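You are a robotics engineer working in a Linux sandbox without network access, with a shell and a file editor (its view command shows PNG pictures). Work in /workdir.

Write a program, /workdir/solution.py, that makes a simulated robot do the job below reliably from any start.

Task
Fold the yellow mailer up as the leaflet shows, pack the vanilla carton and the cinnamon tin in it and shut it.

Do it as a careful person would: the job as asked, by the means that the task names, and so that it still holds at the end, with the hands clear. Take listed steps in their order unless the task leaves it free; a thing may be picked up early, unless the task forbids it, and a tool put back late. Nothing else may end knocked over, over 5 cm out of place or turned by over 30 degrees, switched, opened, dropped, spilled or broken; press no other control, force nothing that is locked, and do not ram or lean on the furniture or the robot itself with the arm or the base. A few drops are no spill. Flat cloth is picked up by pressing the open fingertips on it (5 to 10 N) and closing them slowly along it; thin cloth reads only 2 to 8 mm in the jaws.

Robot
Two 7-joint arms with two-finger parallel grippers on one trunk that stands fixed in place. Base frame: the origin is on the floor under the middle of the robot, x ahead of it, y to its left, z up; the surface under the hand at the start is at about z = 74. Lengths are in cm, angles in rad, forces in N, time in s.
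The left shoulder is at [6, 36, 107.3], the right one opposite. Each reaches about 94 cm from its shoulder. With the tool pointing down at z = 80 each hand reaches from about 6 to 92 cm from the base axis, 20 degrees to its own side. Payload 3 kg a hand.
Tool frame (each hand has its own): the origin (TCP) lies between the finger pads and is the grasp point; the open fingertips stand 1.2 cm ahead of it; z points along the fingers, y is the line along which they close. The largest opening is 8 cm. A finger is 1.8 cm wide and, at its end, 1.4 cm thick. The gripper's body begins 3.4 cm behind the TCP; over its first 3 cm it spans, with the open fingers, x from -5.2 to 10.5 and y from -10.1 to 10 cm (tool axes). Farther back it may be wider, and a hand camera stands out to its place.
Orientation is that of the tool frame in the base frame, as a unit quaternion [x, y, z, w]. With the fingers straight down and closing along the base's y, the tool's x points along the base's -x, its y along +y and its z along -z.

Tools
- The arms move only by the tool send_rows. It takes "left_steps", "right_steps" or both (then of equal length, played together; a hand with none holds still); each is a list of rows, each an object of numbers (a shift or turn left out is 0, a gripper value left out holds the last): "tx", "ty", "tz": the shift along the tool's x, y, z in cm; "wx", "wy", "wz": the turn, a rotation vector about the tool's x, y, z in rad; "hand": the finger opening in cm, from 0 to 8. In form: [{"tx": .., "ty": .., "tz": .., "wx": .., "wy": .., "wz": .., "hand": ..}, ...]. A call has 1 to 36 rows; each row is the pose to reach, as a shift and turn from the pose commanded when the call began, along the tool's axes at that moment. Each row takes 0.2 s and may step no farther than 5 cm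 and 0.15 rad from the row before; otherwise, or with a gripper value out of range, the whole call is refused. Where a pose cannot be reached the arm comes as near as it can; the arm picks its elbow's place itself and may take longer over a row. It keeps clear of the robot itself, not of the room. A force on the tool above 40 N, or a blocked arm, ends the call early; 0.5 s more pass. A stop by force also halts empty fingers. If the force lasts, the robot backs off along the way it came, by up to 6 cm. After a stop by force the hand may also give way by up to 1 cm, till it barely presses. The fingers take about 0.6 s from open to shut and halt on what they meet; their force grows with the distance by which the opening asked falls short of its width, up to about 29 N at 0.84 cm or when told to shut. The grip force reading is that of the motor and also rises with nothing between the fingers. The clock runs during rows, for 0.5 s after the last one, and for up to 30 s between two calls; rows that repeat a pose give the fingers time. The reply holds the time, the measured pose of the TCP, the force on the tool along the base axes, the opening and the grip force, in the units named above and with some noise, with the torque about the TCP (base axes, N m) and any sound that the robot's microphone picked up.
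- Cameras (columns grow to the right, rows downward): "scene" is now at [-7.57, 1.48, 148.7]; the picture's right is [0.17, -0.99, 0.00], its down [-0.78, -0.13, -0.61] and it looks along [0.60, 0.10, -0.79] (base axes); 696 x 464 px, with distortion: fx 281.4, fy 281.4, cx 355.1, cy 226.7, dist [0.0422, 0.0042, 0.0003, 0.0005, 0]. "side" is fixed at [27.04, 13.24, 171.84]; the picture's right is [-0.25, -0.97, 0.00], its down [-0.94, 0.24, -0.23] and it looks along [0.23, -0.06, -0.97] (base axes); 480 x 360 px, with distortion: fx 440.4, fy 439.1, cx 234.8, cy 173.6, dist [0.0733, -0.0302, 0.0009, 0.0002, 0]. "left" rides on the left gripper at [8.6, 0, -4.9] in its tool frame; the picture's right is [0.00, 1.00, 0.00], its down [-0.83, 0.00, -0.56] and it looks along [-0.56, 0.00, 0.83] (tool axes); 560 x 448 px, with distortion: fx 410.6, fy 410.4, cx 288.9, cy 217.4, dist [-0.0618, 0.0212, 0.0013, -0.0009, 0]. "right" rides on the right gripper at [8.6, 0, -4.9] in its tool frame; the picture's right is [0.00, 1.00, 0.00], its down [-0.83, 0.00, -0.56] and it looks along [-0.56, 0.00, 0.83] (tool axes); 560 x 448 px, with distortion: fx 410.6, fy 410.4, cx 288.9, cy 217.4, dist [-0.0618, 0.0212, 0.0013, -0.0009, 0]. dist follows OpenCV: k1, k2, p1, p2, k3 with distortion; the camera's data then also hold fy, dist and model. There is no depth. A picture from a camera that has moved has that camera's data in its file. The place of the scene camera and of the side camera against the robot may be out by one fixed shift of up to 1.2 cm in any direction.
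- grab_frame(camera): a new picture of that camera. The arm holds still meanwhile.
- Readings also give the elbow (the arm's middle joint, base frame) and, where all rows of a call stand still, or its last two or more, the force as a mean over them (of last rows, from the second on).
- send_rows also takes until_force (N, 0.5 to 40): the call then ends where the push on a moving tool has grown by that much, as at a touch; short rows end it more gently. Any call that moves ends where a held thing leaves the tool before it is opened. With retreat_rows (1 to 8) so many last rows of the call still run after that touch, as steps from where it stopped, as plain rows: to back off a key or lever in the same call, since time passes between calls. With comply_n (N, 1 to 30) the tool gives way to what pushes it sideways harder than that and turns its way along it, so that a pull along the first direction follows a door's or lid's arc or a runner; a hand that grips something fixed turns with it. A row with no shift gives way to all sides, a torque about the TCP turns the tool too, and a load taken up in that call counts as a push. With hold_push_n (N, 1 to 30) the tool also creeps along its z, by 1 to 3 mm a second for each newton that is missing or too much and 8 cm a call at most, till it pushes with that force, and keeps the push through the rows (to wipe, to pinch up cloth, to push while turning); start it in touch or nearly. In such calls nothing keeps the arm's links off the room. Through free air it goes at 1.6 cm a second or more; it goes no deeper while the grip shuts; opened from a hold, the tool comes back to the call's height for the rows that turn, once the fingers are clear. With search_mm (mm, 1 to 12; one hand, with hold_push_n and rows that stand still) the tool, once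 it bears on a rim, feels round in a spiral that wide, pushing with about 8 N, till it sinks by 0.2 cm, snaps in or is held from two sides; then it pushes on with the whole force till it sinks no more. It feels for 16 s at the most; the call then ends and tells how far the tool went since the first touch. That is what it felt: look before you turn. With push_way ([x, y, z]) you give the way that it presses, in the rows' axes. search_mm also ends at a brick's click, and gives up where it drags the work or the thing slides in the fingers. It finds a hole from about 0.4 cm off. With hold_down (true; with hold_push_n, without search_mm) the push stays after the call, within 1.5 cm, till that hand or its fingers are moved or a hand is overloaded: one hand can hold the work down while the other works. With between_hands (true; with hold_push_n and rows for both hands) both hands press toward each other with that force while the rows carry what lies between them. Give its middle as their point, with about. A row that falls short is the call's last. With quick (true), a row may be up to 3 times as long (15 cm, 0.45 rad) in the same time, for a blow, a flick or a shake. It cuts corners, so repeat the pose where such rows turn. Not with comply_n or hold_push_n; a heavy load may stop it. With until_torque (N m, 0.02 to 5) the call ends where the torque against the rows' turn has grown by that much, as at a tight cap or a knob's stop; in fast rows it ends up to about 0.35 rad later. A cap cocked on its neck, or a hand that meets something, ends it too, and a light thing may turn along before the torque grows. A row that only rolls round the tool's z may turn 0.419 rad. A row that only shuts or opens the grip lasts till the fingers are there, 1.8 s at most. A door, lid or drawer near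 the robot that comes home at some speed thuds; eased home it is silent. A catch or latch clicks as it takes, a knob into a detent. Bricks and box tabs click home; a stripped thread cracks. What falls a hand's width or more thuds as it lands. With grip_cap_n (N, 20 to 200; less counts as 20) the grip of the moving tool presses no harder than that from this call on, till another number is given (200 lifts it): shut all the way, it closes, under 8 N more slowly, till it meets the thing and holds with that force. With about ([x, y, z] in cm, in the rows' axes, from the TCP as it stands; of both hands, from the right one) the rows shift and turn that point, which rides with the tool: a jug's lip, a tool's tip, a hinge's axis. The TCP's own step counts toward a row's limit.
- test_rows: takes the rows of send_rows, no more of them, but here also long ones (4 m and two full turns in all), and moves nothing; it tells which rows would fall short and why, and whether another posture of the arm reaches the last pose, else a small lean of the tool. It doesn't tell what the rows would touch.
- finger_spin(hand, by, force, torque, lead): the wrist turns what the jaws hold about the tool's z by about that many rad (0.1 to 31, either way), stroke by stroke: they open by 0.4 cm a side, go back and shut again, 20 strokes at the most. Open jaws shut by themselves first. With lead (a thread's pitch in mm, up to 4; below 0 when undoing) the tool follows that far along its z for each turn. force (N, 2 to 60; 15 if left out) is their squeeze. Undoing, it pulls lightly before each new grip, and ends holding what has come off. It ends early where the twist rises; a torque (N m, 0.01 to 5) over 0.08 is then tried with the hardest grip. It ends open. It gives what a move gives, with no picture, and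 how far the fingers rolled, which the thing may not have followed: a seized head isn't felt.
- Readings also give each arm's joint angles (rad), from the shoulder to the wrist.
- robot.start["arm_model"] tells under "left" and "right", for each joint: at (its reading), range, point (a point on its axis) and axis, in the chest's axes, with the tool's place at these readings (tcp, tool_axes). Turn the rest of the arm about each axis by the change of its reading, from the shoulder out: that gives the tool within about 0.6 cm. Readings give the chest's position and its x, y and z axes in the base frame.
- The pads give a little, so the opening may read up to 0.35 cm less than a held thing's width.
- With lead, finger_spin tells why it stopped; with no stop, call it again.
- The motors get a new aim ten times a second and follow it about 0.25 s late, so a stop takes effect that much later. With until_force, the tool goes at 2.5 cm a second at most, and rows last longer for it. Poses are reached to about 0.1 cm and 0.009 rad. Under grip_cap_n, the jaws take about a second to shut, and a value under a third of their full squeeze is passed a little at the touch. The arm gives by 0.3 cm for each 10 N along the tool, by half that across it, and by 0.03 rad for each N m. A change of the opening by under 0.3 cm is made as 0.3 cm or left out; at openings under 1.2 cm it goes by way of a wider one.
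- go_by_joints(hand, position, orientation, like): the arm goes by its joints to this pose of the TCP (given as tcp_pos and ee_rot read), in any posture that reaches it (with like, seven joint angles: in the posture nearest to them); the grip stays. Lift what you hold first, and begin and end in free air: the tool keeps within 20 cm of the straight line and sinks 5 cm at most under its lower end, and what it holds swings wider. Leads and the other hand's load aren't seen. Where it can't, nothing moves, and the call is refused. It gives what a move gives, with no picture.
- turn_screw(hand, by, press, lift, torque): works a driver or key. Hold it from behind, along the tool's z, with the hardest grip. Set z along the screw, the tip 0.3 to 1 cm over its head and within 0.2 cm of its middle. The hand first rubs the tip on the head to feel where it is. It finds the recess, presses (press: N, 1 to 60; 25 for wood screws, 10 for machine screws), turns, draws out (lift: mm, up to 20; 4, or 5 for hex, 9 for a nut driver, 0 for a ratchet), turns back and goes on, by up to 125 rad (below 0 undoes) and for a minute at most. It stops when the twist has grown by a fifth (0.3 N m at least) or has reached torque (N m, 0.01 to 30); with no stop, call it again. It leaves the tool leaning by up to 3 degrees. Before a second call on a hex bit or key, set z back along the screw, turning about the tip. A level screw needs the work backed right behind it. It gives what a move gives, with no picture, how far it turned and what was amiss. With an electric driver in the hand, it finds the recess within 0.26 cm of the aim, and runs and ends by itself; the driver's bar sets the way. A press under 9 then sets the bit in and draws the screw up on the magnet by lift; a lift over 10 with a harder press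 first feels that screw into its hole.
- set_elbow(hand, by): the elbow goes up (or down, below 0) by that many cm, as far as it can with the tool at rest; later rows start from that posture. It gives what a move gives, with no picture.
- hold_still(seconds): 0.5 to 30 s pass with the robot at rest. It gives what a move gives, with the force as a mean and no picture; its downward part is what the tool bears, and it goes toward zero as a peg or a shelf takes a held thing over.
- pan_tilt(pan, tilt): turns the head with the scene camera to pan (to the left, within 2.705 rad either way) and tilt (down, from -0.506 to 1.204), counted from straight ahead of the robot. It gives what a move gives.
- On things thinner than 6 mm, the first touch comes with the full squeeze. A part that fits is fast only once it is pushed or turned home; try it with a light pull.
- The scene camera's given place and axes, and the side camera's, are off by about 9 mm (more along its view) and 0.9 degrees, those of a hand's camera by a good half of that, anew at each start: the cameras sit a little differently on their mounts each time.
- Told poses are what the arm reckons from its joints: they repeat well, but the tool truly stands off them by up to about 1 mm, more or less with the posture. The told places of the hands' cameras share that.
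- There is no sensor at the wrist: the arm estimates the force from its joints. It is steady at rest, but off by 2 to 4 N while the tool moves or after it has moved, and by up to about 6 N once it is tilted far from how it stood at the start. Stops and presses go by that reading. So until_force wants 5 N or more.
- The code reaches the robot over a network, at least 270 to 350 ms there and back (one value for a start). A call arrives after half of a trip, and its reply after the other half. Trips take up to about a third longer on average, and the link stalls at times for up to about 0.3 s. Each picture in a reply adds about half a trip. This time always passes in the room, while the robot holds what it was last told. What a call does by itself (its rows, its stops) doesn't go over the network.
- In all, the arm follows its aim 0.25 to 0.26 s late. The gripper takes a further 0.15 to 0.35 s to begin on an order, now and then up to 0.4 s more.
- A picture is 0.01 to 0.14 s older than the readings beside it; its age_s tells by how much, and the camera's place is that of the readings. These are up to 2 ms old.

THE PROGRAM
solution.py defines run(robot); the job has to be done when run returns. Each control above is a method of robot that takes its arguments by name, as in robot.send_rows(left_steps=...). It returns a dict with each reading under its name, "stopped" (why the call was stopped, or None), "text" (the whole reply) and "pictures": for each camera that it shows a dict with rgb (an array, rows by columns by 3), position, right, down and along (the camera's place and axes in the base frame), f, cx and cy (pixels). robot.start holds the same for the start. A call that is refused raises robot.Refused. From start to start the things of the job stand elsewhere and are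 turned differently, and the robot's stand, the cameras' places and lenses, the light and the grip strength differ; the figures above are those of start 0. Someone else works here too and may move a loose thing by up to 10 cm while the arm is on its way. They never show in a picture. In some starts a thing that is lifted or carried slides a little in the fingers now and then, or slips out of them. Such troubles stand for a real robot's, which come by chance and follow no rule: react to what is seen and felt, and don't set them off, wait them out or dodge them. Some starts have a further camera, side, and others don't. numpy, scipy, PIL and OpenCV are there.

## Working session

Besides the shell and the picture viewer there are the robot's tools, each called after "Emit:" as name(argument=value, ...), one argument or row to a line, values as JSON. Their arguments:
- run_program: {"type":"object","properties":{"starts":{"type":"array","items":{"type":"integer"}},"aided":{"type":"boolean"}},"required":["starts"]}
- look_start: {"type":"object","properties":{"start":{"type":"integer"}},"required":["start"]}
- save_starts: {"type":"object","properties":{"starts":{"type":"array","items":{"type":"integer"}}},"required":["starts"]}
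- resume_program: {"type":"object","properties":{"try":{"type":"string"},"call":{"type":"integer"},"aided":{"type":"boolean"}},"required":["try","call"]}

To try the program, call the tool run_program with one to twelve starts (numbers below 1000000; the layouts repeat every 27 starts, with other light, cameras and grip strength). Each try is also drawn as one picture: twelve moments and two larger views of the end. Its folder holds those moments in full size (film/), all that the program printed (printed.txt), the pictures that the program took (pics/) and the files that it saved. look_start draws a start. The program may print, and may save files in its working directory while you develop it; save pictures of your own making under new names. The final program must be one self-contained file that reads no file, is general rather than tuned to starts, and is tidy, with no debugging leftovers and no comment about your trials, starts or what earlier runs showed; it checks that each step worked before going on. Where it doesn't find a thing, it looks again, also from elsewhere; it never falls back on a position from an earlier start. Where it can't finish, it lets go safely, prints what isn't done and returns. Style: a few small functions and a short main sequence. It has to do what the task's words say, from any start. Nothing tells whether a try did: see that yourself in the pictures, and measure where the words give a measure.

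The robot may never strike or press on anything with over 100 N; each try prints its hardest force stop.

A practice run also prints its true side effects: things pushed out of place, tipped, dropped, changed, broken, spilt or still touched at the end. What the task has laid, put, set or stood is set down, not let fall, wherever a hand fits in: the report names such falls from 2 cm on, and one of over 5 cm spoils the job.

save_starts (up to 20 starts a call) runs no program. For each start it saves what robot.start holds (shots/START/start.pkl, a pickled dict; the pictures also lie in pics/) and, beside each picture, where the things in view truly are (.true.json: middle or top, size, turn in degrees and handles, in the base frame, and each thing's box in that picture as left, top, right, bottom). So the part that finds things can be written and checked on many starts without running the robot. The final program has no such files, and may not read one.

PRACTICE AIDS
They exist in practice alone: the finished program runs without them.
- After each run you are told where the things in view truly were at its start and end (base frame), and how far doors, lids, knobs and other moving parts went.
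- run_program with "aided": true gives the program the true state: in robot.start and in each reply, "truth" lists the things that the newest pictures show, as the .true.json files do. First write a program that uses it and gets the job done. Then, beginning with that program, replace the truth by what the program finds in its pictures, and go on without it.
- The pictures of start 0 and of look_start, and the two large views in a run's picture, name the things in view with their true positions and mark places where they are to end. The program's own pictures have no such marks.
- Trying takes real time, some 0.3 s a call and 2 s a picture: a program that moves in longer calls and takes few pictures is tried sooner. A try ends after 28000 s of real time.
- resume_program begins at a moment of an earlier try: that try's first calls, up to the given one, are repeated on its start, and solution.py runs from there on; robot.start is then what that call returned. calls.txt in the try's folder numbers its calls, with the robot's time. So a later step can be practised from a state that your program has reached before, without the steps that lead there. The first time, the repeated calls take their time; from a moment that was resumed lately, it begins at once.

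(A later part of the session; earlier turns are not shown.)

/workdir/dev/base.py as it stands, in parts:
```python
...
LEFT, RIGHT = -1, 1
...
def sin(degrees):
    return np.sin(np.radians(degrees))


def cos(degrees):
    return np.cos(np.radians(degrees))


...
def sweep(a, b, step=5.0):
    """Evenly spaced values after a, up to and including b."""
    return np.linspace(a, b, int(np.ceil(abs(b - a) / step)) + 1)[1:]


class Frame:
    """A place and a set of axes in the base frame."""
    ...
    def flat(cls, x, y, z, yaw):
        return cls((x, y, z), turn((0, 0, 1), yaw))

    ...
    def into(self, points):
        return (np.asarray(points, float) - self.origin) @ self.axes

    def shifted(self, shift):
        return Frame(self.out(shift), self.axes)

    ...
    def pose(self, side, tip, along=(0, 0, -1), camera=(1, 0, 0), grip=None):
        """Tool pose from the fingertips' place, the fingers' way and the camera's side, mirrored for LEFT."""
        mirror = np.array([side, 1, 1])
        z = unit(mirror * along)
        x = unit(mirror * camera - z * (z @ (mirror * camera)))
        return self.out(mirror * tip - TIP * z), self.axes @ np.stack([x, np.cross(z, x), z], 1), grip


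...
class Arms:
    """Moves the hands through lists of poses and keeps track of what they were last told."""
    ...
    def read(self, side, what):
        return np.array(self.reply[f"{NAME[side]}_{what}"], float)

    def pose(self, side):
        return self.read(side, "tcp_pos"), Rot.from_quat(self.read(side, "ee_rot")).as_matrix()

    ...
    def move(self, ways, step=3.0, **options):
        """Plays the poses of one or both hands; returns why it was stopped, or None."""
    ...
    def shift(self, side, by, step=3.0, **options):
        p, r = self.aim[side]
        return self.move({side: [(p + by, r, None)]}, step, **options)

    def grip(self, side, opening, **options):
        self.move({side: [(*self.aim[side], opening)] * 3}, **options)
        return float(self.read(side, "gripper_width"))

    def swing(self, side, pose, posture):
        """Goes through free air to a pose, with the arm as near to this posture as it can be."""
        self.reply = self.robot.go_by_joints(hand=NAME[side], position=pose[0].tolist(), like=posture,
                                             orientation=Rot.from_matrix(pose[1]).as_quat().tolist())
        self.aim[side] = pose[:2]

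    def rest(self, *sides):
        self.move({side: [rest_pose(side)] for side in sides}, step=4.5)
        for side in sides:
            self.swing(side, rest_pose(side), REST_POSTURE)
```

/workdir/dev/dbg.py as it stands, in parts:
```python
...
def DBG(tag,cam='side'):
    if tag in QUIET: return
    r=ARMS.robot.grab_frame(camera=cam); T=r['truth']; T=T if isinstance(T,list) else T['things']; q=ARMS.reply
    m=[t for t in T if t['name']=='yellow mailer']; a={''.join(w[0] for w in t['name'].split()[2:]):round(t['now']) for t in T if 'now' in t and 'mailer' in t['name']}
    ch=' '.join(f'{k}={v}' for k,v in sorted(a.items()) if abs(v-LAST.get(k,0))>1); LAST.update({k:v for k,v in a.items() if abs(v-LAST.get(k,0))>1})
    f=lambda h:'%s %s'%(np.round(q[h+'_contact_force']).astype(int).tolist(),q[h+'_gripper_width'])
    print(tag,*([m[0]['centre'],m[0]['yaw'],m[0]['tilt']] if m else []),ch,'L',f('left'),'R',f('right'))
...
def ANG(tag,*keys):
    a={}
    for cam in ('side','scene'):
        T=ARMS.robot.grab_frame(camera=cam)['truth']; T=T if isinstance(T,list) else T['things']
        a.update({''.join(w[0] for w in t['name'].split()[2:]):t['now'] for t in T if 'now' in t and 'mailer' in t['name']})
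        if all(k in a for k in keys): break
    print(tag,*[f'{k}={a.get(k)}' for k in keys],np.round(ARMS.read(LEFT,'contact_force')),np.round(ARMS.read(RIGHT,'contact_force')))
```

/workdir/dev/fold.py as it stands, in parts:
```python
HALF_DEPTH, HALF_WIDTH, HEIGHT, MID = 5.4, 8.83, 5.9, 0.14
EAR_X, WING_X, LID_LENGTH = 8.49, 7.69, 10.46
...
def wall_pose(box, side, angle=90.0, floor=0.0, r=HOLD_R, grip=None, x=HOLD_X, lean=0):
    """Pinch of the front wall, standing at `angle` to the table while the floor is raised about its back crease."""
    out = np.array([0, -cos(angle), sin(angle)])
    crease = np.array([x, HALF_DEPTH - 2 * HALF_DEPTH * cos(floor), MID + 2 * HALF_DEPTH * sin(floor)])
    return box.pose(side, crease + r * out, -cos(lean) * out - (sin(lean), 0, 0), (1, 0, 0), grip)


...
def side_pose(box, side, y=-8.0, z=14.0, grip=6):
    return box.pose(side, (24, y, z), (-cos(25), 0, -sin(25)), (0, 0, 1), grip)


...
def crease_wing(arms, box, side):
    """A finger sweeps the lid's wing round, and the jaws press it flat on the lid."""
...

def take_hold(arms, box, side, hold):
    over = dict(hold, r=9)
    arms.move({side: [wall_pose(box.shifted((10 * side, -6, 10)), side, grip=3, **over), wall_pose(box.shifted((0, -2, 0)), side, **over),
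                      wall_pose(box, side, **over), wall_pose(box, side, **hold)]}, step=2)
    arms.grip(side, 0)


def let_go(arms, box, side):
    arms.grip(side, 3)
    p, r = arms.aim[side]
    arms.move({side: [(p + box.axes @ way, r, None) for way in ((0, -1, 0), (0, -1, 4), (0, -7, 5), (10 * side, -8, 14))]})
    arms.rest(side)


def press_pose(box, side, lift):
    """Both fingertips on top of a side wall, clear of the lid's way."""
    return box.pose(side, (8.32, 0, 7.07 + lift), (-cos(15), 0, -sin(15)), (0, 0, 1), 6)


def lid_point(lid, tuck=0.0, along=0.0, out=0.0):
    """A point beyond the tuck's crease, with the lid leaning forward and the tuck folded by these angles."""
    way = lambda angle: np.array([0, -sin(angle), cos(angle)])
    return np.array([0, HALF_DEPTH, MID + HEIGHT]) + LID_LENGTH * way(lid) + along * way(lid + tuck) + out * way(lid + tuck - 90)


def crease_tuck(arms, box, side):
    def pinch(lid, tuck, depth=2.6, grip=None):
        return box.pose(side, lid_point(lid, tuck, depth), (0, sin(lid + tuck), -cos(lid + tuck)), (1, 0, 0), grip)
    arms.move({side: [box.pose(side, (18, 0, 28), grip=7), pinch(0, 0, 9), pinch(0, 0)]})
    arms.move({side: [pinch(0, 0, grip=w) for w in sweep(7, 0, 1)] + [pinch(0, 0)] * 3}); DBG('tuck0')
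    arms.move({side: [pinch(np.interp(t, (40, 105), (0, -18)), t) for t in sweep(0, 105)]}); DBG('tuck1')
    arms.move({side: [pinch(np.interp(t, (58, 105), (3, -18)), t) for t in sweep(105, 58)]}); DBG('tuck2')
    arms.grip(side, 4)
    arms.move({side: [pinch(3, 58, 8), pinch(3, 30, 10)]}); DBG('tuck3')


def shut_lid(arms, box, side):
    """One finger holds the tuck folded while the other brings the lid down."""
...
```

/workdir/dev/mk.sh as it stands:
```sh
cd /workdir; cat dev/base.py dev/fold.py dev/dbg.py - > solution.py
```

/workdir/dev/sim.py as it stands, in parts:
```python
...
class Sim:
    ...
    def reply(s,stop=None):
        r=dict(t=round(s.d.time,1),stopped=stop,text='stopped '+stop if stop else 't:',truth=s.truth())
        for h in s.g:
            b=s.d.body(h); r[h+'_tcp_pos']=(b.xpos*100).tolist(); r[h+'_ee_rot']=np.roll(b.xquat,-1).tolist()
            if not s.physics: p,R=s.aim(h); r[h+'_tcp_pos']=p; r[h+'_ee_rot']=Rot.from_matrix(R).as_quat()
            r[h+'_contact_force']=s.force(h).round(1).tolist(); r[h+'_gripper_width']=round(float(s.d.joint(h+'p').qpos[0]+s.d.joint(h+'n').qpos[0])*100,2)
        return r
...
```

View /workdir/v/a.png

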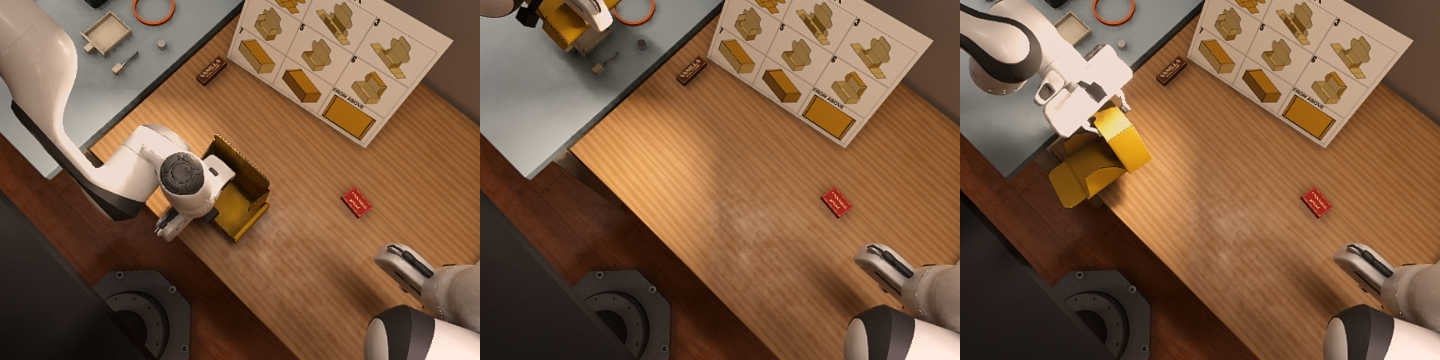

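```bash
cd /workdir && ls runs/040_start22/pics | grep left.png; python3 -c "
import cv2,numpy as np,glob
a=[cv2.imread(n) for n in sorted(glob.glob('runs/040_start22/pics/*left.png'))[-5:]]
a=[(255*(x/255.)**0.6).astype(np.uint8)[::-1,::-1] for x in a]
cv2.imwrite('v/a.png',np.hstack([a[0],a[2],a[3]]))"; grep -h -o "[LR] \[[^]]*\] 0\.[0-9]*" runs/0[23]*/printed.txt | awk '{print $1,$NF}' | sort | uniq -c | sort -k1 -n -r | head -20
```

```text
264_left.png
267_left.png
270_left.png
273_left.png
276_left.png
     82 L 0.28
     72 R 0.28
     35 L 0.25
     30 R 0.0
     13 L 0.0
      7 L 0.31
      6 R 0.31
      4 R 0.9
      2 R 0.95
      2 R 0.92
      2 R 0.42
      2 L 0.95
      1 R 0.64
      1 R 0.34
      1 L 0.59
```

View /workdir/v/a.png

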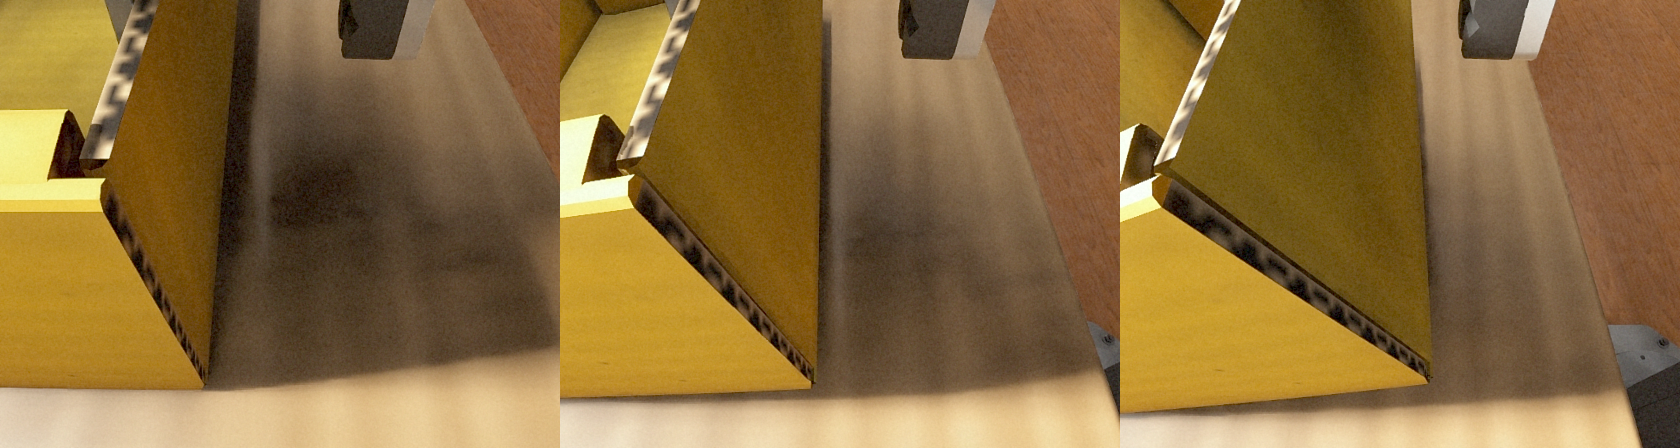

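```bash
cd /workdir
cat >> dev/fold.py <<'E'


def press(arms, box, side):
    arms.move({side: [side_pose(box, side, 0), press_pose(box, side, 0.7)]})
    arms.move({side: [press_pose(box, side, -0.1)]}, step=0.12); DBG('press')


def unpress(arms, box, side):
    arms.move({side: [press_pose(box, side, 1.5), side_pose(box, side, 0)]}, step=1.5)
    arms.rest(side)
E
sh dev/mk.sh <<'E'
def run(robot):
    global ARMS,QUIET
    ARMS=arms=Arms(robot); pl=Frame.flat(52,-2,74,-90); QUIET=('wing0','wing2')
    arms.aim[LEFT]=wall_pose(pl,LEFT,x=2.5)[:2]
    press(arms,pl,RIGHT)
    arms.grip(LEFT,3); DBG('open')
    let_go(arms,pl,LEFT); DBG('free')
    crease_tuck(arms,pl,LEFT)
    shut_lid(arms,pl,LEFT)
    unpress(arms,pl,RIGHT); arms.rest(LEFT); ANG('end','l','tf')
E
```

```text
(no output)
```

Emit:
resume_program(
  try="039_start22",
  call=204,
  aided=true,
)

```text
start 22: the program ran to its end; ended at 544 s after 43 calls; force stops 0; side effects: none; picture: runs/041_start22/film.png
truly, at the start (base frame, cm): yellow mailer middle [51.7, -6.1, 74.1], turned -86.0 degrees; vanilla carton middle [58.1, 21.1, 74.8], turned 19.0 degrees; yellow mailer inside top [52.1, -6.1, 74.3], turned -86.0 degrees; cinnamon tin middle [72.9, -24.5, 74.8], turned -99.0 degrees; yellow mailer left inner wall middle [50.4, 12.2, 74.1], turned to 0.0 degrees (shut 90.0, open 0.0); yellow mailer left wall top middle [50.7, 9.0, 74.1], turned to 0.0 degrees (shut 90.0, open 0.0); yellow mailer right inner wall middle [52.9, -24.4, 74.1], turned to 0.0 degrees (shut 90.0, open 0.0); yellow mailer left back ear middle [59.1, 5.3, 74.1], turned to 0.0 degrees (shut 90.0, open 0.0); yellow mailer right wall top middle [52.7, -21.1, 74.1], turned to 0.0 degrees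 (shut 90.0, open 0.0); yellow mailer left outer wall middle [50.9, 5.7, 74.1], turned to -0.0 degrees (shut 90.0, open 0.0); yellow mailer right back ear middle [60.6, -16.4, 74.1], turned to 0.0 degrees (shut 90.0, open 0.0); yellow mailer right outer wall middle [52.4, -17.9, 74.1], turned to -0.0 degrees (shut 90.0, open 0.0); yellow mailer left lid wing middle [67.6, 4.9, 74.1], turned to 0.0 degrees (shut 90.0, open 0.0); yellow mailer right lid wing middle [68.9, -14.8, 74.1], turned to 0.0 degrees (shut 90.0, open 0.0); yellow mailer left front ear middle [42.7, 4.2, 74.1], turned to -0.0 degrees (shut 90.0, open 0.0); yellow mailer right front ear middle [44.2, -17.5, 74.1], turned to -0.0 degrees (shut 90.0, open 0.0)
truly, at the end (base frame, cm): yellow mailer middle [53.6, 2.6, 74.1], turned -76.0 degrees; vanilla carton middle [74.0, 24.0, 74.8], turned 0.0 degrees; yellow mailer inside top [54.0, 2.7, 74.3], turned -76.0 degrees; cinnamon tin middle [72.9, -24.5, 74.8], turned -99.0 degrees; hinge pin middle [60.7, 41.5, 74.8], turned -90.0 degrees; shredding drum middle [57.5, -54.5, 79.5], turned -90.0 degrees; grater housing middle [67.5, -54.0, 79.0], turned -90.0 degrees; heat dial middle [70.5, 38.5, 74.8], turned -90.0 degrees; drip tray middle [61.7, 51.0, 75.0], turned -90.0 degrees; yellow dish middle [47.0, -54.0, 76.1], turned -90.0 degrees; overflow ring middle [77.0, 48.5, 74.5], turned -90.0 degrees; grater column middle [48.5, -66.0, 77.7], turned -90.0 degrees; yellow mailer left wall top middle [51.6, 10.9, 80.1], turned to 81.3 degrees (shut 90.0, open 0.0); yellow mailer left lid wing middle [51.6, 9.8, 81.5], turned to 96.5 degrees (shut 90.0, open 0.0); yellow mailer left outer wall middle [51.5, 11.2, 77.1], turned to 89.6 degrees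 (shut 90.0, open 0.0); yellow mailer left inner wall middle [51.7, 10.5, 77.3], turned to 98.0 degrees (shut 90.0, open 0.0)
truly, parts that move: yellow mailer left inner wall turns from 90 (shut) to 0 (open) degrees: 0 at the start, 0 to 98 on the way, 98 at the end; yellow mailer left wall top turns from 90 (shut) to 0 (open) degrees: 0 at the start, 0 to 81.3 on the way, 81.3 at the end; yellow mailer right inner wall turns from 90 (shut) to 0 (open) degrees: 0 at the start, 0 to 97.4 on the way, 97.4 at the end; yellow mailer left back ear turns from 90 (shut) to 0 (open) degrees: 0 at the start, 0 to 0 on the way, 0 at the end; yellow mailer right wall top turns from 90 (shut) to 0 (open) degrees: 0 at the start, 0 to 81.8 on the way, 81.8 at the end; yellow mailer left outer wall turns from 90 (shut) to 0 (open) degrees: -0 at the start, -0 to 89.6 on the way, 89.6 at the end; yellow mailer right back ear turns from 90 (shut) to 0 (open) degrees: 0 at the start, 0 to 0 on the way, 0 at the end; yellow mailer right outer wall turns from 90 (shut) to 0 (open) degrees: -0 at the start, -0 to 89.8 on the way, 89.6 at the end
press [52.0, -1.9, 74.2] -90.0 0 bw=90 fw=90 lfe=90 liw=98 llw=97 low=90 lwt=81 riw=97 rlw=98 row=90 rwt=82 L [2, -1, -1] 0.25 R [-1, 3, 2] 6.05
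open [53.3, -1.9, 74.2] -90.0 0  L [1, -1, -1] 2.94 R [-1, 3, 2] 6.05
free [52.2, -1.7, 74.1] -89.0 0  L [0, 0, 0] 2.94 R [-1, 3, 0] 6.05
tuck0 [52.0, -1.7, 74.2] -90.0 0  L [1, 0, -1] 0.28 R [-1, 4, 2] 6.05
tuck1 [57.5, -1.7, 74.1] -90.0 0 l=10 tf=76 L [-5, -1, 8] 0.28 R [-2, 4, 0] 6.05
tuck2 [57.2, -1.6, 74.8] -89.0 6 l=20 tf=34 L [2, 0, 1] 0.28 R [-3, 2, 4] 6.02
tuck3 [52.5, -1.6, 74.1] -67.0 0 l=7 tf=38 L [1, 0, 0] 3.98 R [-1, 3, 1] 6.05
shut0 [52.5, -1.6, 74.1] -67.0 0  L [-1, 0, -1] 3.98 R [-1, 2, 1] 6.05
shut1 [52.4, -1.6, 74.1] -67.0 0 l=20 L [-1, 1, 3] 3.42 R [-1, 2, 0] 6.05
shut2 [51.5, 0.0, 74.1] -68.0 0 l=52 L [0, 1, 1] 3.7 R [-2, 3, 1] 6.05
shut3 [51.5, 0.7, 74.2] -68.0 0 l=73 L [1, 2, 2] 3.7 R [-1, 3, 1] 6.05
shut4 [51.5, 0.9, 74.1] -68.0 0 l=84 L [0, 0, 2] 3.98 R [-1, 4, 1] 6.05
shut5 [51.4, 1.0, 74.1] -68.0 0  L [-1, 0, 2] 6.97 R [-1, 4, 1] 6.05
shut6 [51.5, 1.1, 74.6] -68.0 5 l=86 tf=53 L [-3, 3, 22] 7.03 R [-1, 4, 1] 6.05
shut7 [52.1, 1.3, 74.1] -69.0 0 l=57 tf=40 L [1, 1, 0] 6.97 R [-1, 4, 1] 6.05
end l=None tf=None [ 0. -0. -1.] [ 1. -2.  0.]
```

```bash
cd /workdir && python3 - <<'E'
s=open('dev/fold.py').read()
a=s.index('def press(arms'); b=s.index('def unpress')
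s=s[:a]+'''def press(arms, box, side):
    arms.move({side: [side_pose(box, side, 0), press_pose(box, side, 1.0), press_pose(box, side, 0.1)]})
    arms.bear_down(side, 12); DBG('press'); print(box.into(arms.pose(side)[0]))


'''+s[b:]
open('dev/fold.py','w').write(s)
s=open('dev/base.py').read()
s=s.replace('''    def swing(self''','''    def bear_down(self, side, force):
        """Presses straight down with this force, and keeps doing so until that hand is moved again."""
        way = self.aim[side][1].T @ (0, 0, -1)
        self.move({side: [(*self.aim[side], None)] * 8}, hold_push_n=force, push_way=way.tolist(), hold_down=True)
        self.aim[side] = self.pose(side)

    def swing(self''')
open('dev/base.py','w').write(s)
E
sh dev/mk.sh <<'E'
def run(robot):
    global ARMS,QUIET
    ARMS=arms=Arms(robot); pl=Frame.flat(52,-2,74,-90); QUIET=('wing0','wing2')
    arms.aim[LEFT]=wall_pose(pl,LEFT,x=2.5)[:2]
    press(arms,pl,RIGHT); print(arms.reply['text'][:400])
    arms.grip(LEFT,3); DBG('open')
    let_go(arms,pl,LEFT); DBG('free')
    crease_tuck(arms,pl,LEFT)
    shut_lid(arms,pl,LEFT)
    unpress(arms,pl,RIGHT); arms.rest(LEFT); ANG('end','l','tf')
E
```

```text
(no output)
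```

Emit:
resume_program(
  try="039_start22",
  call=204,
  aided=true,
)

```text
start 22: the program ran to its end; ended at 546 s after 43 calls; force stops 0; side effects: none; picture: runs/042_start22/film.png
truly, at the start (base frame, cm): yellow mailer middle [51.7, -6.1, 74.1], turned -86.0 degrees; vanilla carton middle [58.1, 21.1, 74.8], turned 19.0 degrees; yellow mailer inside top [52.1, -6.1, 74.3], turned -86.0 degrees; cinnamon tin middle [72.9, -24.5, 74.8], turned -99.0 degrees; yellow mailer left inner wall middle [50.4, 12.2, 74.1], turned to 0.0 degrees (shut 90.0, open 0.0); yellow mailer left wall top middle [50.7, 9.0, 74.1], turned to 0.0 degrees (shut 90.0, open 0.0); yellow mailer right inner wall middle [52.9, -24.4, 74.1], turned to 0.0 degrees (shut 90.0, open 0.0); yellow mailer left back ear middle [59.1, 5.3, 74.1], turned to 0.0 degrees (shut 90.0, open 0.0); yellow mailer right wall top middle [52.7, -21.1, 74.1], turned to 0.0 degrees (shut 90.0, open 0.0); yellow mailer left outer wall middle [50.9, 5.7, 74.1], turned to -0.0 degrees (shut 90.0, open 0.0); yellow mailer right back ear middle [60.6, -16.4, 74.1], turned to 0.0 degrees (shut 90.0, open 0.0); yellow mailer right outer wall middle [52.4, -17.9, 74.1], turned to -0.0 degrees (shut 90.0, open 0.0); yellow mailer left lid wing middle [67.6, 4.9, 74.1], turned to 0.0 degrees (shut 90.0, open 0.0); yellow mailer right lid wing middle [68.9, -14.8, 74.1], turned to 0.0 degrees (shut 90.0, open 0.0); yellow mailer left front ear middle [42.7, 4.2, 74.1], turned to -0.0 degrees (shut 90.0, open 0.0); yellow mailer right front ear middle [44.2, -17.5, 74.1], turned to -0.0 degrees (shut 90.0, open 0.0)
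truly, at the end (base frame, cm): yellow mailer middle [53.6, -1.1, 74.1], turned -90.0 degrees; vanilla carton middle [74.0, 24.0, 74.8], turned 0.0 degrees; yellow mailer inside top [54.0, -1.1, 74.3], turned -90.0 degrees; cinnamon tin middle [72.9, -24.5, 74.8], turned -99.0 degrees; hinge pin middle [60.7, 41.5, 74.8], turned -90.0 degrees; shredding drum middle [57.5, -54.5, 79.5], turned -90.0 degrees; grater housing middle [67.5, -54.0, 79.0], turned -90.0 degrees; heat dial middle [70.5, 38.5, 74.8], turned -90.0 degrees; drip tray middle [61.7, 51.0, 75.0], turned -90.0 degrees; yellow dish middle [47.0, -54.0, 76.1], turned -90.0 degrees; overflow ring middle [77.0, 48.5, 74.5], turned -90.0 degrees; grater column middle [48.5, -66.0, 77.7], turned -90.0 degrees; yellow mailer right wall top middle [53.6, -9.6, 80.1], turned to 82.4 degrees (shut 90.0, open 0.0); yellow mailer right lid wing middle [53.4, -8.5, 81.7], turned to 98.1 degrees (shut 90.0, open 0.0); yellow mailer right outer wall middle [53.6, -9.9, 77.1], turned to 89.6 degrees (shut 90.0, open 0.0); yellow mailer right inner wall middle [53.6, -9.2, 77.2], turned to 96.9 degrees (shut 90.0, open 0.0)
truly, parts that move: yellow mailer left inner wall turns from 90 (shut) to 0 (open) degrees: 0 at the start, 0 to 98 on the way, 97.9 at the end; yellow mailer left wall top turns from 90 (shut) to 0 (open) degrees: 0 at the start, 0 to 81.3 on the way, 81.3 at the end; yellow mailer right inner wall turns from 90 (shut) to 0 (open) degrees: 0 at the start, 0 to 97.4 on the way, 96.9 at the end; yellow mailer left back ear turns from 90 (shut) to 0 (open) degrees: 0 at the start, 0 to 0 on the way, 0 at the end; yellow mailer right wall top turns from 90 (shut) to 0 (open) degrees: 0 at the start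, 0 to 82.4 on the way, 82.4 at the end; yellow mailer left outer wall turns from 90 (shut) to 0 (open) degrees: -0 at the start, -0 to 89.6 on the way, 89.6 at the end; yellow mailer right back ear turns from 90 (shut) to 0 (open) degrees: 0 at the start, 0 to 0 on the way, 0 at the end; yellow mailer right outer wall turns from 90 (shut) to 0 (open) degrees: -0 at the start, -0 to 90.4 on the way, 89.6 at the end
press [52.0, -1.9, 74.2] -90.0 0 bw=90 fw=90 lfe=90 liw=98 llw=97 low=90 lwt=81 riw=97 rlw=98 row=90 rwt=82 L [2, -1, -1] 0.25 R [-2, 2, 12] 6.05
[9.53 0.04 7.35]
t: 466.6
left_tcp_pos: [46.63, 0.55, 78.57]
left_ee_rot: [0.707, 0.707, 0.001, -0.001]
left_contact_force: [1.8, -1.0, -0.6]
left_mean force: [1.91, -0.12, -0.56]
left_ft_torque: [1.03, 0.1, 0.26]
left_gripper_width: 0.25
left_gripper_force: 29.5
left_joint angles: [-0.351, 0.942, 1.035, 2.136, -1.196, 0.848, -0.108]
left_elbow: [34.82, 39.02, 122.5]
right_tcp_pos: [52.04, -11.53, 81.35]
right_ee_
open [52.6, -1.8, 74.1] -91.0 0  L [1, 0, 0] 2.94 R [-1, 2, 12] 6.05
free [52.4, -1.7, 74.1] -89.0 0  L [0, 0, -1] 2.94 R [-2, 2, 11] 6.05
tuck0 [52.4, -1.6, 74.1] -89.0 0 l=2 tf=-2 L [1, 0, 0] 0.28 R [-2, 2, 13] 6.05
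tuck1 [54.1, -1.5, 74.1] -90.0 0 l=-6 tf=95 L [-3, 3, 10] 0.28 R [-1, -2, 9] 6.02
tuck2 [54.1, -1.4, 74.3] -90.0 1 l=11 tf=48 L [0, 2, 1] 0.28 R [-2, -1, 7] 6.02
tuck3 [53.8, -1.1, 74.1] -89.0 0 l=1 L [0, -1, 0] 3.98 R [-2, 3, 0] 6.05
shut0 [53.8, -1.0, 74.1] -89.0 0  L [0, 0, -1] 3.98 R [-1, 4, 1] 6.05
shut1 [53.6, -1.0, 74.1] -90.0 0 l=10 tf=96 L [-3, 0, 6] 3.44 R [-1, 4, 0] 6.05
shut2 [53.9, -0.9, 74.1] -90.0 0 l=44 tf=75 L [-2, 1, 1] 3.75 R [-1, 4, 1] 6.05
shut3 [54.2, -1.0, 74.1] -90.0 0 l=63 tf=64 L [-1, 0, 2] 3.72 R [-2, 4, 1] 6.05
shut4 [54.5, -1.0, 74.1] -90.0 0 l=72 tf=60 L [0, 3, 2] 4.03 R [-1, 4, 1] 6.05
shut5 [54.0, -1.0, 74.2] -90.0 1 tf=55 L [-1, 3, 3] 6.97 R [-1, 4, 1] 6.05
shut6 [53.8, -1.1, 74.1] -90.0 0 l=86 tf=40 L [-2, 3, 11] 7.0 R [-1, 4, 0] 6.05
shut7 [53.6, -1.1, 74.1] -90.0 0 l=50 tf=49 L [0, 1, 1] 6.97 R [-2, 3, 1] 6.05
end l=None tf=None [-1.  1.  1.] [ 0. -1. -0.]
```

```bash
cd /workdir && python3 - <<'E'
s=open('dev/fold.py').read()
a=s.index('def press(arms'); b=s.index('def unpress')
s=s[:a]+'''def press(arms, box, side):
    arms.move({side: [side_pose(box, side, 0), press_pose(box, side, 1.0), press_pose(box, side, 0.3)]})
    arms.move({side: [press_pose(box, side, -0.4)]}, step=0.1); DBG('press'); print(box.into(arms.pose(side)[0]))


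'''+s[b:]
s=s.replace("""    arms.move({side: [pinch(np.interp(t, (40, 105), (0, -18)), t) for t in sweep(0, 105)]}); DBG('tuck1')""","""    for a,b in ((0,25),(25,50),(50,75),(75,90),(90,105)): arms.move({side: [pinch(np.interp(t, (40, 105), (0, -18)), t) for t in sweep(a, b)]}); DBG('tuck1')""")
open('dev/fold.py','w').write(s)
E
sh dev/mk.sh <<'E'
def run(robot):
    global ARMS,QUIET
    ARMS=arms=Arms(robot); pl=Frame.flat(52,-2,74,-90); QUIET=('wing0','wing2')
    arms.aim[LEFT]=wall_pose(pl,LEFT,x=2.5)[:2]
    press(arms,pl,RIGHT)
    arms.grip(LEFT,3); DBG('open')
    let_go(arms,pl,LEFT); DBG('free')
    crease_tuck(arms,pl,LEFT)
    shut_lid(arms,pl,LEFT)
    unpress(arms,pl,RIGHT); arms.rest(LEFT); ANG('end','l','tf')
E
```

```text
(no output)
```

Emit:
resume_program(
  try="039_start22",
  call=204,
  aided=true,
)

```text
start 22: the program ran to its end; ended at 551 s after 51 calls; force stops 0; side effects: none; picture: runs/043_start22/film.png
truly, at the start (base frame, cm): yellow mailer middle [51.7, -6.1, 74.1], turned -86.0 degrees; vanilla carton middle [58.1, 21.1, 74.8], turned 19.0 degrees; yellow mailer inside top [52.1, -6.1, 74.3], turned -86.0 degrees; cinnamon tin middle [72.9, -24.5, 74.8], turned -99.0 degrees; yellow mailer left inner wall middle [50.4, 12.2, 74.1], turned to 0.0 degrees (shut 90.0, open 0.0); yellow mailer left wall top middle [50.7, 9.0, 74.1], turned to 0.0 degrees (shut 90.0, open 0.0); yellow mailer right inner wall middle [52.9, -24.4, 74.1], turned to 0.0 degrees (shut 90.0, open 0.0); yellow mailer left back ear middle [59.1, 5.3, 74.1], turned to 0.0 degrees (shut 90.0, open 0.0); yellow mailer right wall top middle [52.7, -21.1, 74.1], turned to 0.0 degrees (shut 90.0, open 0.0); yellow mailer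 left outer wall middle [50.9, 5.7, 74.1], turned to -0.0 degrees (shut 90.0, open 0.0); yellow mailer right back ear middle [60.6, -16.4, 74.1], turned to 0.0 degrees (shut 90.0, open 0.0); yellow mailer right outer wall middle [52.4, -17.9, 74.1], turned to -0.0 degrees (shut 90.0, open 0.0); yellow mailer left lid wing middle [67.6, 4.9, 74.1], turned to 0.0 degrees (shut 90.0, open 0.0); yellow mailer right lid wing middle [68.9, -14.8, 74.1], turned to 0.0 degrees (shut 90.0, open 0.0); yellow mailer left front ear middle [42.7, 4.2, 74.1], turned to -0.0 degrees (shut 90.0, open 0.0); yellow mailer right front ear middle [44.2, -17.5, 74.1], turned to -0.0 degrees (shut 90.0, open 0.0)
truly, at the end (base frame, cm): yellow mailer middle [53.5, -1.5, 74.1], turned -90.0 degrees; vanilla carton middle [74.0, 24.0, 74.8], turned 0.0 degrees; yellow mailer inside top [53.9, -1.5, 74.3], turned -90.0 degrees; cinnamon tin middle [72.9, -24.5, 74.8], turned -99.0 degrees; hinge pin middle [60.7, 41.5, 74.8], turned -90.0 degrees; shredding drum middle [57.5, -54.5, 79.5], turned -90.0 degrees; grater housing middle [67.5, -54.0, 79.0], turned -90.0 degrees; heat dial middle [70.5, 38.5, 74.8], turned -90.0 degrees; drip tray middle [61.7, 51.0, 75.0], turned -90.0 degrees; yellow dish middle [47.0, -54.0, 76.1], turned -90.0 degrees; overflow ring middle [77.0, 48.5, 74.5], turned -90.0 degrees; grater column middle [48.5, -66.0, 77.7], turned -90.0 degrees; yellow mailer right wall top middle [53.5, -10.0, 80.1], turned to 82.0 degrees (shut 90.0, open 0.0); yellow mailer right lid wing middle [53.3, -8.9, 81.8], turned to 98.1 degrees (shut 90.0, open 0.0); yellow mailer right outer wall middle [53.5, -10.3, 77.1], turned to 89.6 degrees (shut 90.0, open 0.0); yellow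 mailer right inner wall middle [53.5, -9.6, 77.2], turned to 97.3 degrees (shut 90.0, open 0.0)
truly, parts that move: yellow mailer left inner wall turns from 90 (shut) to 0 (open) degrees: 0 at the start, 0 to 98 on the way, 97.9 at the end; yellow mailer left wall top turns from 90 (shut) to 0 (open) degrees: 0 at the start, 0 to 81.3 on the way, 81.3 at the end; yellow mailer right inner wall turns from 90 (shut) to 0 (open) degrees: 0 at the start, 0 to 97.4 on the way, 97.3 at the end; yellow mailer left back ear turns from 90 (shut) to 0 (open) degrees: 0 at the start, 0 to 0 on the way, 0 at the end; yellow mailer right wall top turns from 90 (shut) to 0 (open) degrees: 0 at the start, 0 to 82 on the way, 82 at the end; yellow mailer left outer wall turns from 90 (shut) to 0 (open) degrees: -0 at the start, -0 to 89.6 on the way, 89.6 at the end; yellow mailer right back ear turns from 90 (shut) to 0 (open) degrees: 0 at the start, 0 to 0 on the way, 0 at the end; yellow mailer right outer wall turns from 90 (shut) to 0 (open) degrees: -0 at the start, -0 to 90.4 on the way, 89.6 at the end
press [52.0, -1.9, 74.2] -90.0 0 bw=90 fw=90 lfe=90 liw=98 llw=97 low=90 lwt=81 riw=97 rlw=98 row=90 rwt=82 L [3, -1, -1] 0.25 R [-1, 3, 12] 6.05
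[9.59 0.05 7.35]
open [52.7, -2.0, 74.1] -92.0 0  L [2, -1, -2] 2.94 R [-2, 0, 9] 6.05
free [52.4, -1.7, 74.1] -90.0 0  L [1, 0, 0] 2.94 R [-1, 3, 4] 6.05
tuck0 [52.3, -1.7, 74.2] -90.0 0 l=2 tf=-2 L [1, 0, -1] 0.28 R [-1, 3, 7] 6.05
tuck1 [52.8, -1.7, 74.2] -90.0 0 l=5 tf=19 L [-1, 1, 2] 0.28 R [0, 3, 5] 6.05
tuck1 [53.1, -1.7, 74.2] -90.0 0 tf=43 L [-4, 1, 3] 0.28 R [-1, 2, 5] 6.05
tuck1 [53.3, -1.7, 74.1] -90.0 0 l=-1 tf=67 L [-4, 2, 7] 0.28 R [0, 2, 6] 6.05
tuck1 [53.3, -1.7, 74.1] -90.0 0 bw=88 l=-4 tf=83 L [-3, 1, 7] 0.28 R [-1, 2, 5] 6.05
tuck1 [53.3, -1.7, 74.1] -90.0 0 l=-8 tf=98 L [-4, 1, 8] 0.28 R [0, 2, 6] 6.05
tuck2 [53.3, -1.7, 74.2] -90.0 0 bw=91 l=7 tf=52 L [-1, -2, 2] 0.28 R [-1, 3, 5] 6.05
tuck3 [53.3, -1.7, 74.1] -90.0 0 l=1 L [-1, 0, 2] 3.98 R [-2, 4, 5] 6.05
shut0 [53.3, -1.7, 74.1] -90.0 0  L [-1, -1, -1] 3.98 R [-2, 3, 5] 6.05
shut1 [53.3, -1.7, 74.1] -90.0 0 l=8 tf=100 L [-3, -1, 4] 3.44 R [-2, 3, 6] 6.05
shut2 [53.2, -1.6, 74.1] -90.0 0 l=41 tf=93 L [0, 1, 2] 3.5 R [-1, 3, 6] 6.05
shut3 [53.9, -1.6, 74.1] -90.0 0 l=62 tf=69 L [-1, 0, 3] 3.78 R [-2, 3, 0] 6.05
shut4 [54.3, -1.5, 74.2] -90.0 0 l=71 tf=64 L [-2, 2, 2] 3.81 R [-2, 4, 0] 6.05
shut5 [53.9, -1.5, 74.2] -90.0 0 tf=58 L [1, 1, 1] 7.0 R [-2, 4, 0] 6.05
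shut6 [53.7, -1.5, 74.1] -90.0 0 l=86 tf=42 L [-1, 3, 12] 7.0 R [-2, 4, 0] 6.05
shut7 [53.5, -1.5, 74.1] -90.0 0 l=49 tf=51 L [0, 1, 1] 6.97 R [-1, 3, 1] 6.05
end l=None tf=None [-1. -0.  0.] [ 1. -1.  0.]
```

```bash
cd /workdir
python3 - <<'E'
s=open('dev/fold.py').read()
a=s.index('def press_pose'); 
s=s[:a]+'''def lid_point(lid, tuck=0.0, along=0.0, out=MID):
    """A point beyond the tuck's crease, with the lid leaning forward and the tuck folded by these angles."""
    way = lambda angle: np.array([0, -sin(angle), cos(angle)])
    return np.array([0, HALF_DEPTH, MID + HEIGHT]) + LID_LENGTH * way(lid) + along * way(lid + tuck) + out * way(lid + tuck - 90)


def astride(box, side, front, tilt, opening, x=0.0):
    """Jaws across the lid, given by the inner edge of the front fingertip."""
    middle = front + (x, opening / 2 * cos(tilt), opening / 2 * sin(tilt))
    return box.pose(side, middle, (0, sin(tilt), -cos(tilt)), (1, 0, 0), opening)


def crease_tuck(arms, box, side):
    """A finger sweeps the tuck flap forward while the lid leans on the other hand."""
    finger = lambda tuck, r=3.3: astride(box, side, lid_point(3, tuck, r), -30, 4, 3)
    arms.move({side: [astride(box, side, (0, 8, 28), -10, 4, 16), finger(-25, 9), finger(-45)]}); DBG('tuck0')
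    arms.move({side: [finger(t, np.interp(t, (-45, 30), (3.3, 2.8))) for t in sweep(-45, 45, 10)]}); DBG('tuck1')
    arms.move({side: [finger(t) for t in sweep(45, 102, 7)]}); DBG('tuck2')
    arms.move({side: [finger(t) for t in sweep(102, 30, 12)] + [finger(0, 9), astride(box, side, (0, 8, 28), -10, 4, 16)]}); DBG('tuck3')
    arms.rest(side)


def shut_lid(arms, box, side):
    """One finger holds the tuck folded while the other brings the lid down."""
    def clamp(lid, tuck=112.0):
        front, back = lid_point(lid, tuck, 3.8), lid_point(lid, 0, -np.interp(lid, (5, 45), (3.8, 6.5)))
        _, y, z = back - front
        return astride(box, side, front, np.degrees(np.arctan2(z, y)), np.hypot(y, z))

    def pushing(lid, opening=8.0):
        back = lid_point(lid, 0, -np.interp(lid, (68, 88), (6.5, 4.0)))
        return astride(box, side, back - opening * np.array([0, cos(12), sin(12)]), 12, opening)
    finger = lambda tuck, r=3.8: astride(box, side, lid_point(3, tuck, r), -34, 4.5)
    arms.move({side: [astride(box, side, (0, 6, 28), -10, 4.5, 16), finger(10, 9), finger(25)]}); DBG('shut0')
    arms.move({side: [finger(t) for t in sweep(25, 112, 6)]}); DBG('shut1')
    arms.move({side: [clamp(a) for a in sweep(3, 35, 3)]}); DBG('shut2')
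    arms.move({side: [clamp(a) for a in sweep(35, 56, 3)]}); DBG('shut3')
    arms.move({side: [clamp(a) for a in sweep(56, 66, 2)]}); DBG('shut4')
    arms.move({side: [pushing(66, w) for w in sweep(6.5, 8, 0.3)]}); DBG('shut5')
    arms.move({side: [pushing(a) for a in sweep(66, 91, 2)]}); DBG('shut6')
    arms.shift(side, (0, 0, 8)); DBG('shut7')
'''
a=s.index('def let_go'); b=s.index('def lid_point')
s=s[:a]+'''def let_go(arms, box, side):
    arms.grip(side, 2); DBG('open')
    p, r = arms.aim[side]
    arms.move({side: [(p + box.axes @ (0, -2.8, 0), r, 8)] * 3 + [(p + box.axes @ (0, -2.8, 0) - 4 * r[:, 2], r, 8)] * 2}, step=0.7); DBG('up')
    p, r = arms.aim[side]
    arms.move({side: [(p + box.axes @ way, r, None) for way in ((0, -4, 1), (14 * side, -5, 10))]})
    arms.rest(side)


'''+s[b:]
s=s.replace('''    arms.move({side: [wall_pose(box.shifted((10 * side, -6, 10)), side, grip=3, **over), wall_pose(box.shifted((0, -2, 0)), side, **over),
                      wall_pose(box, side, **over), wall_pose(box, side, **hold)]}, step=2)
    arms.grip(side, 0)''','''    near, over = box.shifted((0, -2.8, 0)), dict(hold, r=7)
    arms.move({side: [wall_pose(box.shifted((14 * side, -8, 10)), side, grip=8, **over), wall_pose(box.shifted((0, -7, 1)), side, **over),
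                      wall_pose(near, side, **over), wall_pose(near, side, **hold)]}, step=2)
    arms.move({side: [wall_pose(box, side, grip=3, **hold)]}, step=1)
    arms.grip(side, 0)''').replace('''def take_hold(arms, box, side, hold):
    over = dict(hold, r=9)
''','''def take_hold(arms, box, side, hold):
''')
open('dev/fold.py','w').write(s)
E
sh dev/mk.sh <<'E'
def run(robot):
    global ARMS,QUIET
    ARMS=arms=Arms(robot); pl=Frame.flat(52,-2,74,-90); QUIET=('wing0','wing2','wing3')
    arms.aim[RIGHT]=wall_pose(pl,RIGHT,lean=20,x=5.5)[:2]
    crease_tuck(arms,pl,LEFT)
    let_go(arms,pl,RIGHT); DBG('free')
    take_hold(arms,pl,LEFT,dict(x=4,lean=-5)); DBG('held')
    crease_wing(arms,pl,RIGHT)
    let_go(arms,pl,LEFT); DBG('free')
    shut_lid(arms,pl,RIGHT)
    arms.rest(RIGHT); ANG('end','l','tf')
E
```

```text
(no output)
```

Emit:
resume_program(
  try="038_start22",
  call=186,
  aided=true,
)

```text
start 22: the program crashed; ended at 413 s after 0 calls; force stops 0; side effects: gift mailer front is still touched; picture: runs/044_start22/film.png
truly, at the start (base frame, cm): yellow mailer middle [51.7, -6.1, 74.1], turned -86.0 degrees; vanilla carton middle [58.1, 21.1, 74.8], turned 19.0 degrees; yellow mailer inside top [52.1, -6.1, 74.3], turned -86.0 degrees; cinnamon tin middle [72.9, -24.5, 74.8], turned -99.0 degrees; yellow mailer left inner wall middle [50.4, 12.2, 74.1], turned to 0.0 degrees (shut 90.0, open 0.0); yellow mailer left wall top middle [50.7, 9.0, 74.1], turned to 0.0 degrees (shut 90.0, open 0.0); yellow mailer right inner wall middle [52.9, -24.4, 74.1], turned to 0.0 degrees (shut 90.0, open 0.0); yellow mailer left back ear middle [59.1, 5.3, 74.1], turned to 0.0 degrees (shut 90.0, open 0.0); yellow mailer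 right wall top middle [52.7, -21.1, 74.1], turned to 0.0 degrees (shut 90.0, open 0.0); yellow mailer left outer wall middle [50.9, 5.7, 74.1], turned to -0.0 degrees (shut 90.0, open 0.0); yellow mailer right back ear middle [60.6, -16.4, 74.1], turned to 0.0 degrees (shut 90.0, open 0.0); yellow mailer right outer wall middle [52.4, -17.9, 74.1], turned to -0.0 degrees (shut 90.0, open 0.0); yellow mailer left lid wing middle [67.6, 4.9, 74.1], turned to 0.0 degrees (shut 90.0, open 0.0); yellow mailer right lid wing middle [68.9, -14.8, 74.1], turned to 0.0 degrees (shut 90.0, open 0.0); yellow mailer left front ear middle [42.7, 4.2, 74.1], turned to -0.0 degrees (shut 90.0, open 0.0); yellow mailer right front ear middle [44.2, -17.5, 74.1], turned to -0.0 degrees (shut 90.0, open 0.0)
truly, at the end (base frame, cm): yellow mailer middle [52.0, -1.9, 74.4], turned -90.0 degrees; vanilla carton middle [74.0, 24.0, 74.8], turned 0.0 degrees; yellow mailer inside top [52.4, -1.9, 74.5], turned -90.0 degrees; cinnamon tin middle [72.9, -24.5, 74.8], turned -99.0 degrees; yellow mailer right inner wall middle [52.0, -10.1, 77.3], turned to 97.5 degrees (shut 90.0, open 0.0); yellow mailer front wall middle [46.6, -2.0, 77.3], turned to 90.1 degrees (shut 90.0, open 0.0); yellow mailer right wall top middle [52.0, -10.6, 80.1], turned to 81.8 degrees (shut 90.0, open 0.0); yellow mailer right outer wall middle [52.0, -10.8, 77.1], turned to 89.6 degrees (shut 90.0, open 0.0); yellow mailer back wall middle [57.4, -2.0, 77.3], turned to 89.9 degrees (shut 90.0, open 0.0); yellow mailer right lid wing middle [57.5, -12.0, 85.3], turned to 0.9 degrees (shut 90.0, open 0.0); yellow mailer lid middle [57.5, -2.1, 85.5], turned to -1.4 degrees (shut 90.0, open 0.0); yellow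 mailer left front ear middle [48.9, 6.5, 77.4], turned to 89.5 degrees (shut 90.0, open 0.0); yellow mailer left inner wall middle [52.0, 6.2, 77.7], turned to 98.0 degrees (shut 90.0, open 0.0); yellow mailer left wall top middle [52.0, 6.5, 80.5], turned to 81.2 degrees (shut 90.0, open 0.0); yellow mailer left outer wall middle [52.0, 6.9, 77.5], turned to 89.6 degrees (shut 90.0, open 0.0); yellow mailer left back ear middle [55.0, 6.6, 77.4], turned to 89.5 degrees (shut 90.0, open 0.0)
truly, parts that move: yellow mailer left inner wall turns from 90 (shut) to 0 (open) degrees: 0 at the start, 0 to 98 on the way, 98 at the end; yellow mailer left wall top turns from 90 (shut) to 0 (open) degrees: 0 at the start, 0 to 81.2 on the way, 81.2 at the end; yellow mailer right inner wall turns from 90 (shut) to 0 (open) degrees: 0 at the start, 0 to 97.5 on the way, 97.5 at the end; yellow mailer left back ear turns from 90 (shut) to 0 (open) degrees: 0 at the start, 0 to 89.5 on the way, 89.5 at the end; yellow mailer right wall top turns from 90 (shut) to 0 (open) degrees: 0 at the start, 0 to 81.8 on the way, 81.8 at the end; yellow mailer left outer wall turns from 90 (shut) to 0 (open) degrees: -0 at the start, -0 to 89.6 on the way, 89.6 at the end; yellow mailer right back ear turns from 90 (shut) to 0 (open) degrees: 0 at the start, 0 to 0 on the way, 0 at the end; yellow mailer right outer wall turns from 90 (shut) to 0 (open) degrees: -0 at the start, -0 to 89.6 on the way, 89.6 at the end
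Traceback (most recent call last):
  File "solution.py", line 391, in run
    crease_tuck(arms,pl,LEFT)
    ~~~~~~~~~~~^^^^^^^^^^^^^^
  File "solution.py", line 335, in crease_tuck
    arms.move({side: [astride(box, side, (0, 8, 28), -10, 4, 16), finger(-25, 9), finger(-45)]}); DBG('tuck0')
                      ~~~~~~~^^^^^^^^^^^^^^^^^^^^^^^^^^^^^^^^^^^
  File "solution.py", line 329, in astride
    return box.pose(side, middle, (0, sin(tilt), -cos(tilt)), (1, 0, 0), opening)
           ~~~~~~~~^^^^^^^^^^^^^^^^^^^^^^^^^^^^^^^^^^^^^^^^^^^^^^^^^^^^^^^^^^^^^^
  File "solution.py", line 67, in pose
    return self.out(mirror * tip - TIP * z), self.axes @ np.stack([x, np.cross(z, x), z], 1), grip
                    ~~~~~~~^~~~~
ValueError: operands could not be broadcast together with shapes (3,) (6,)
```

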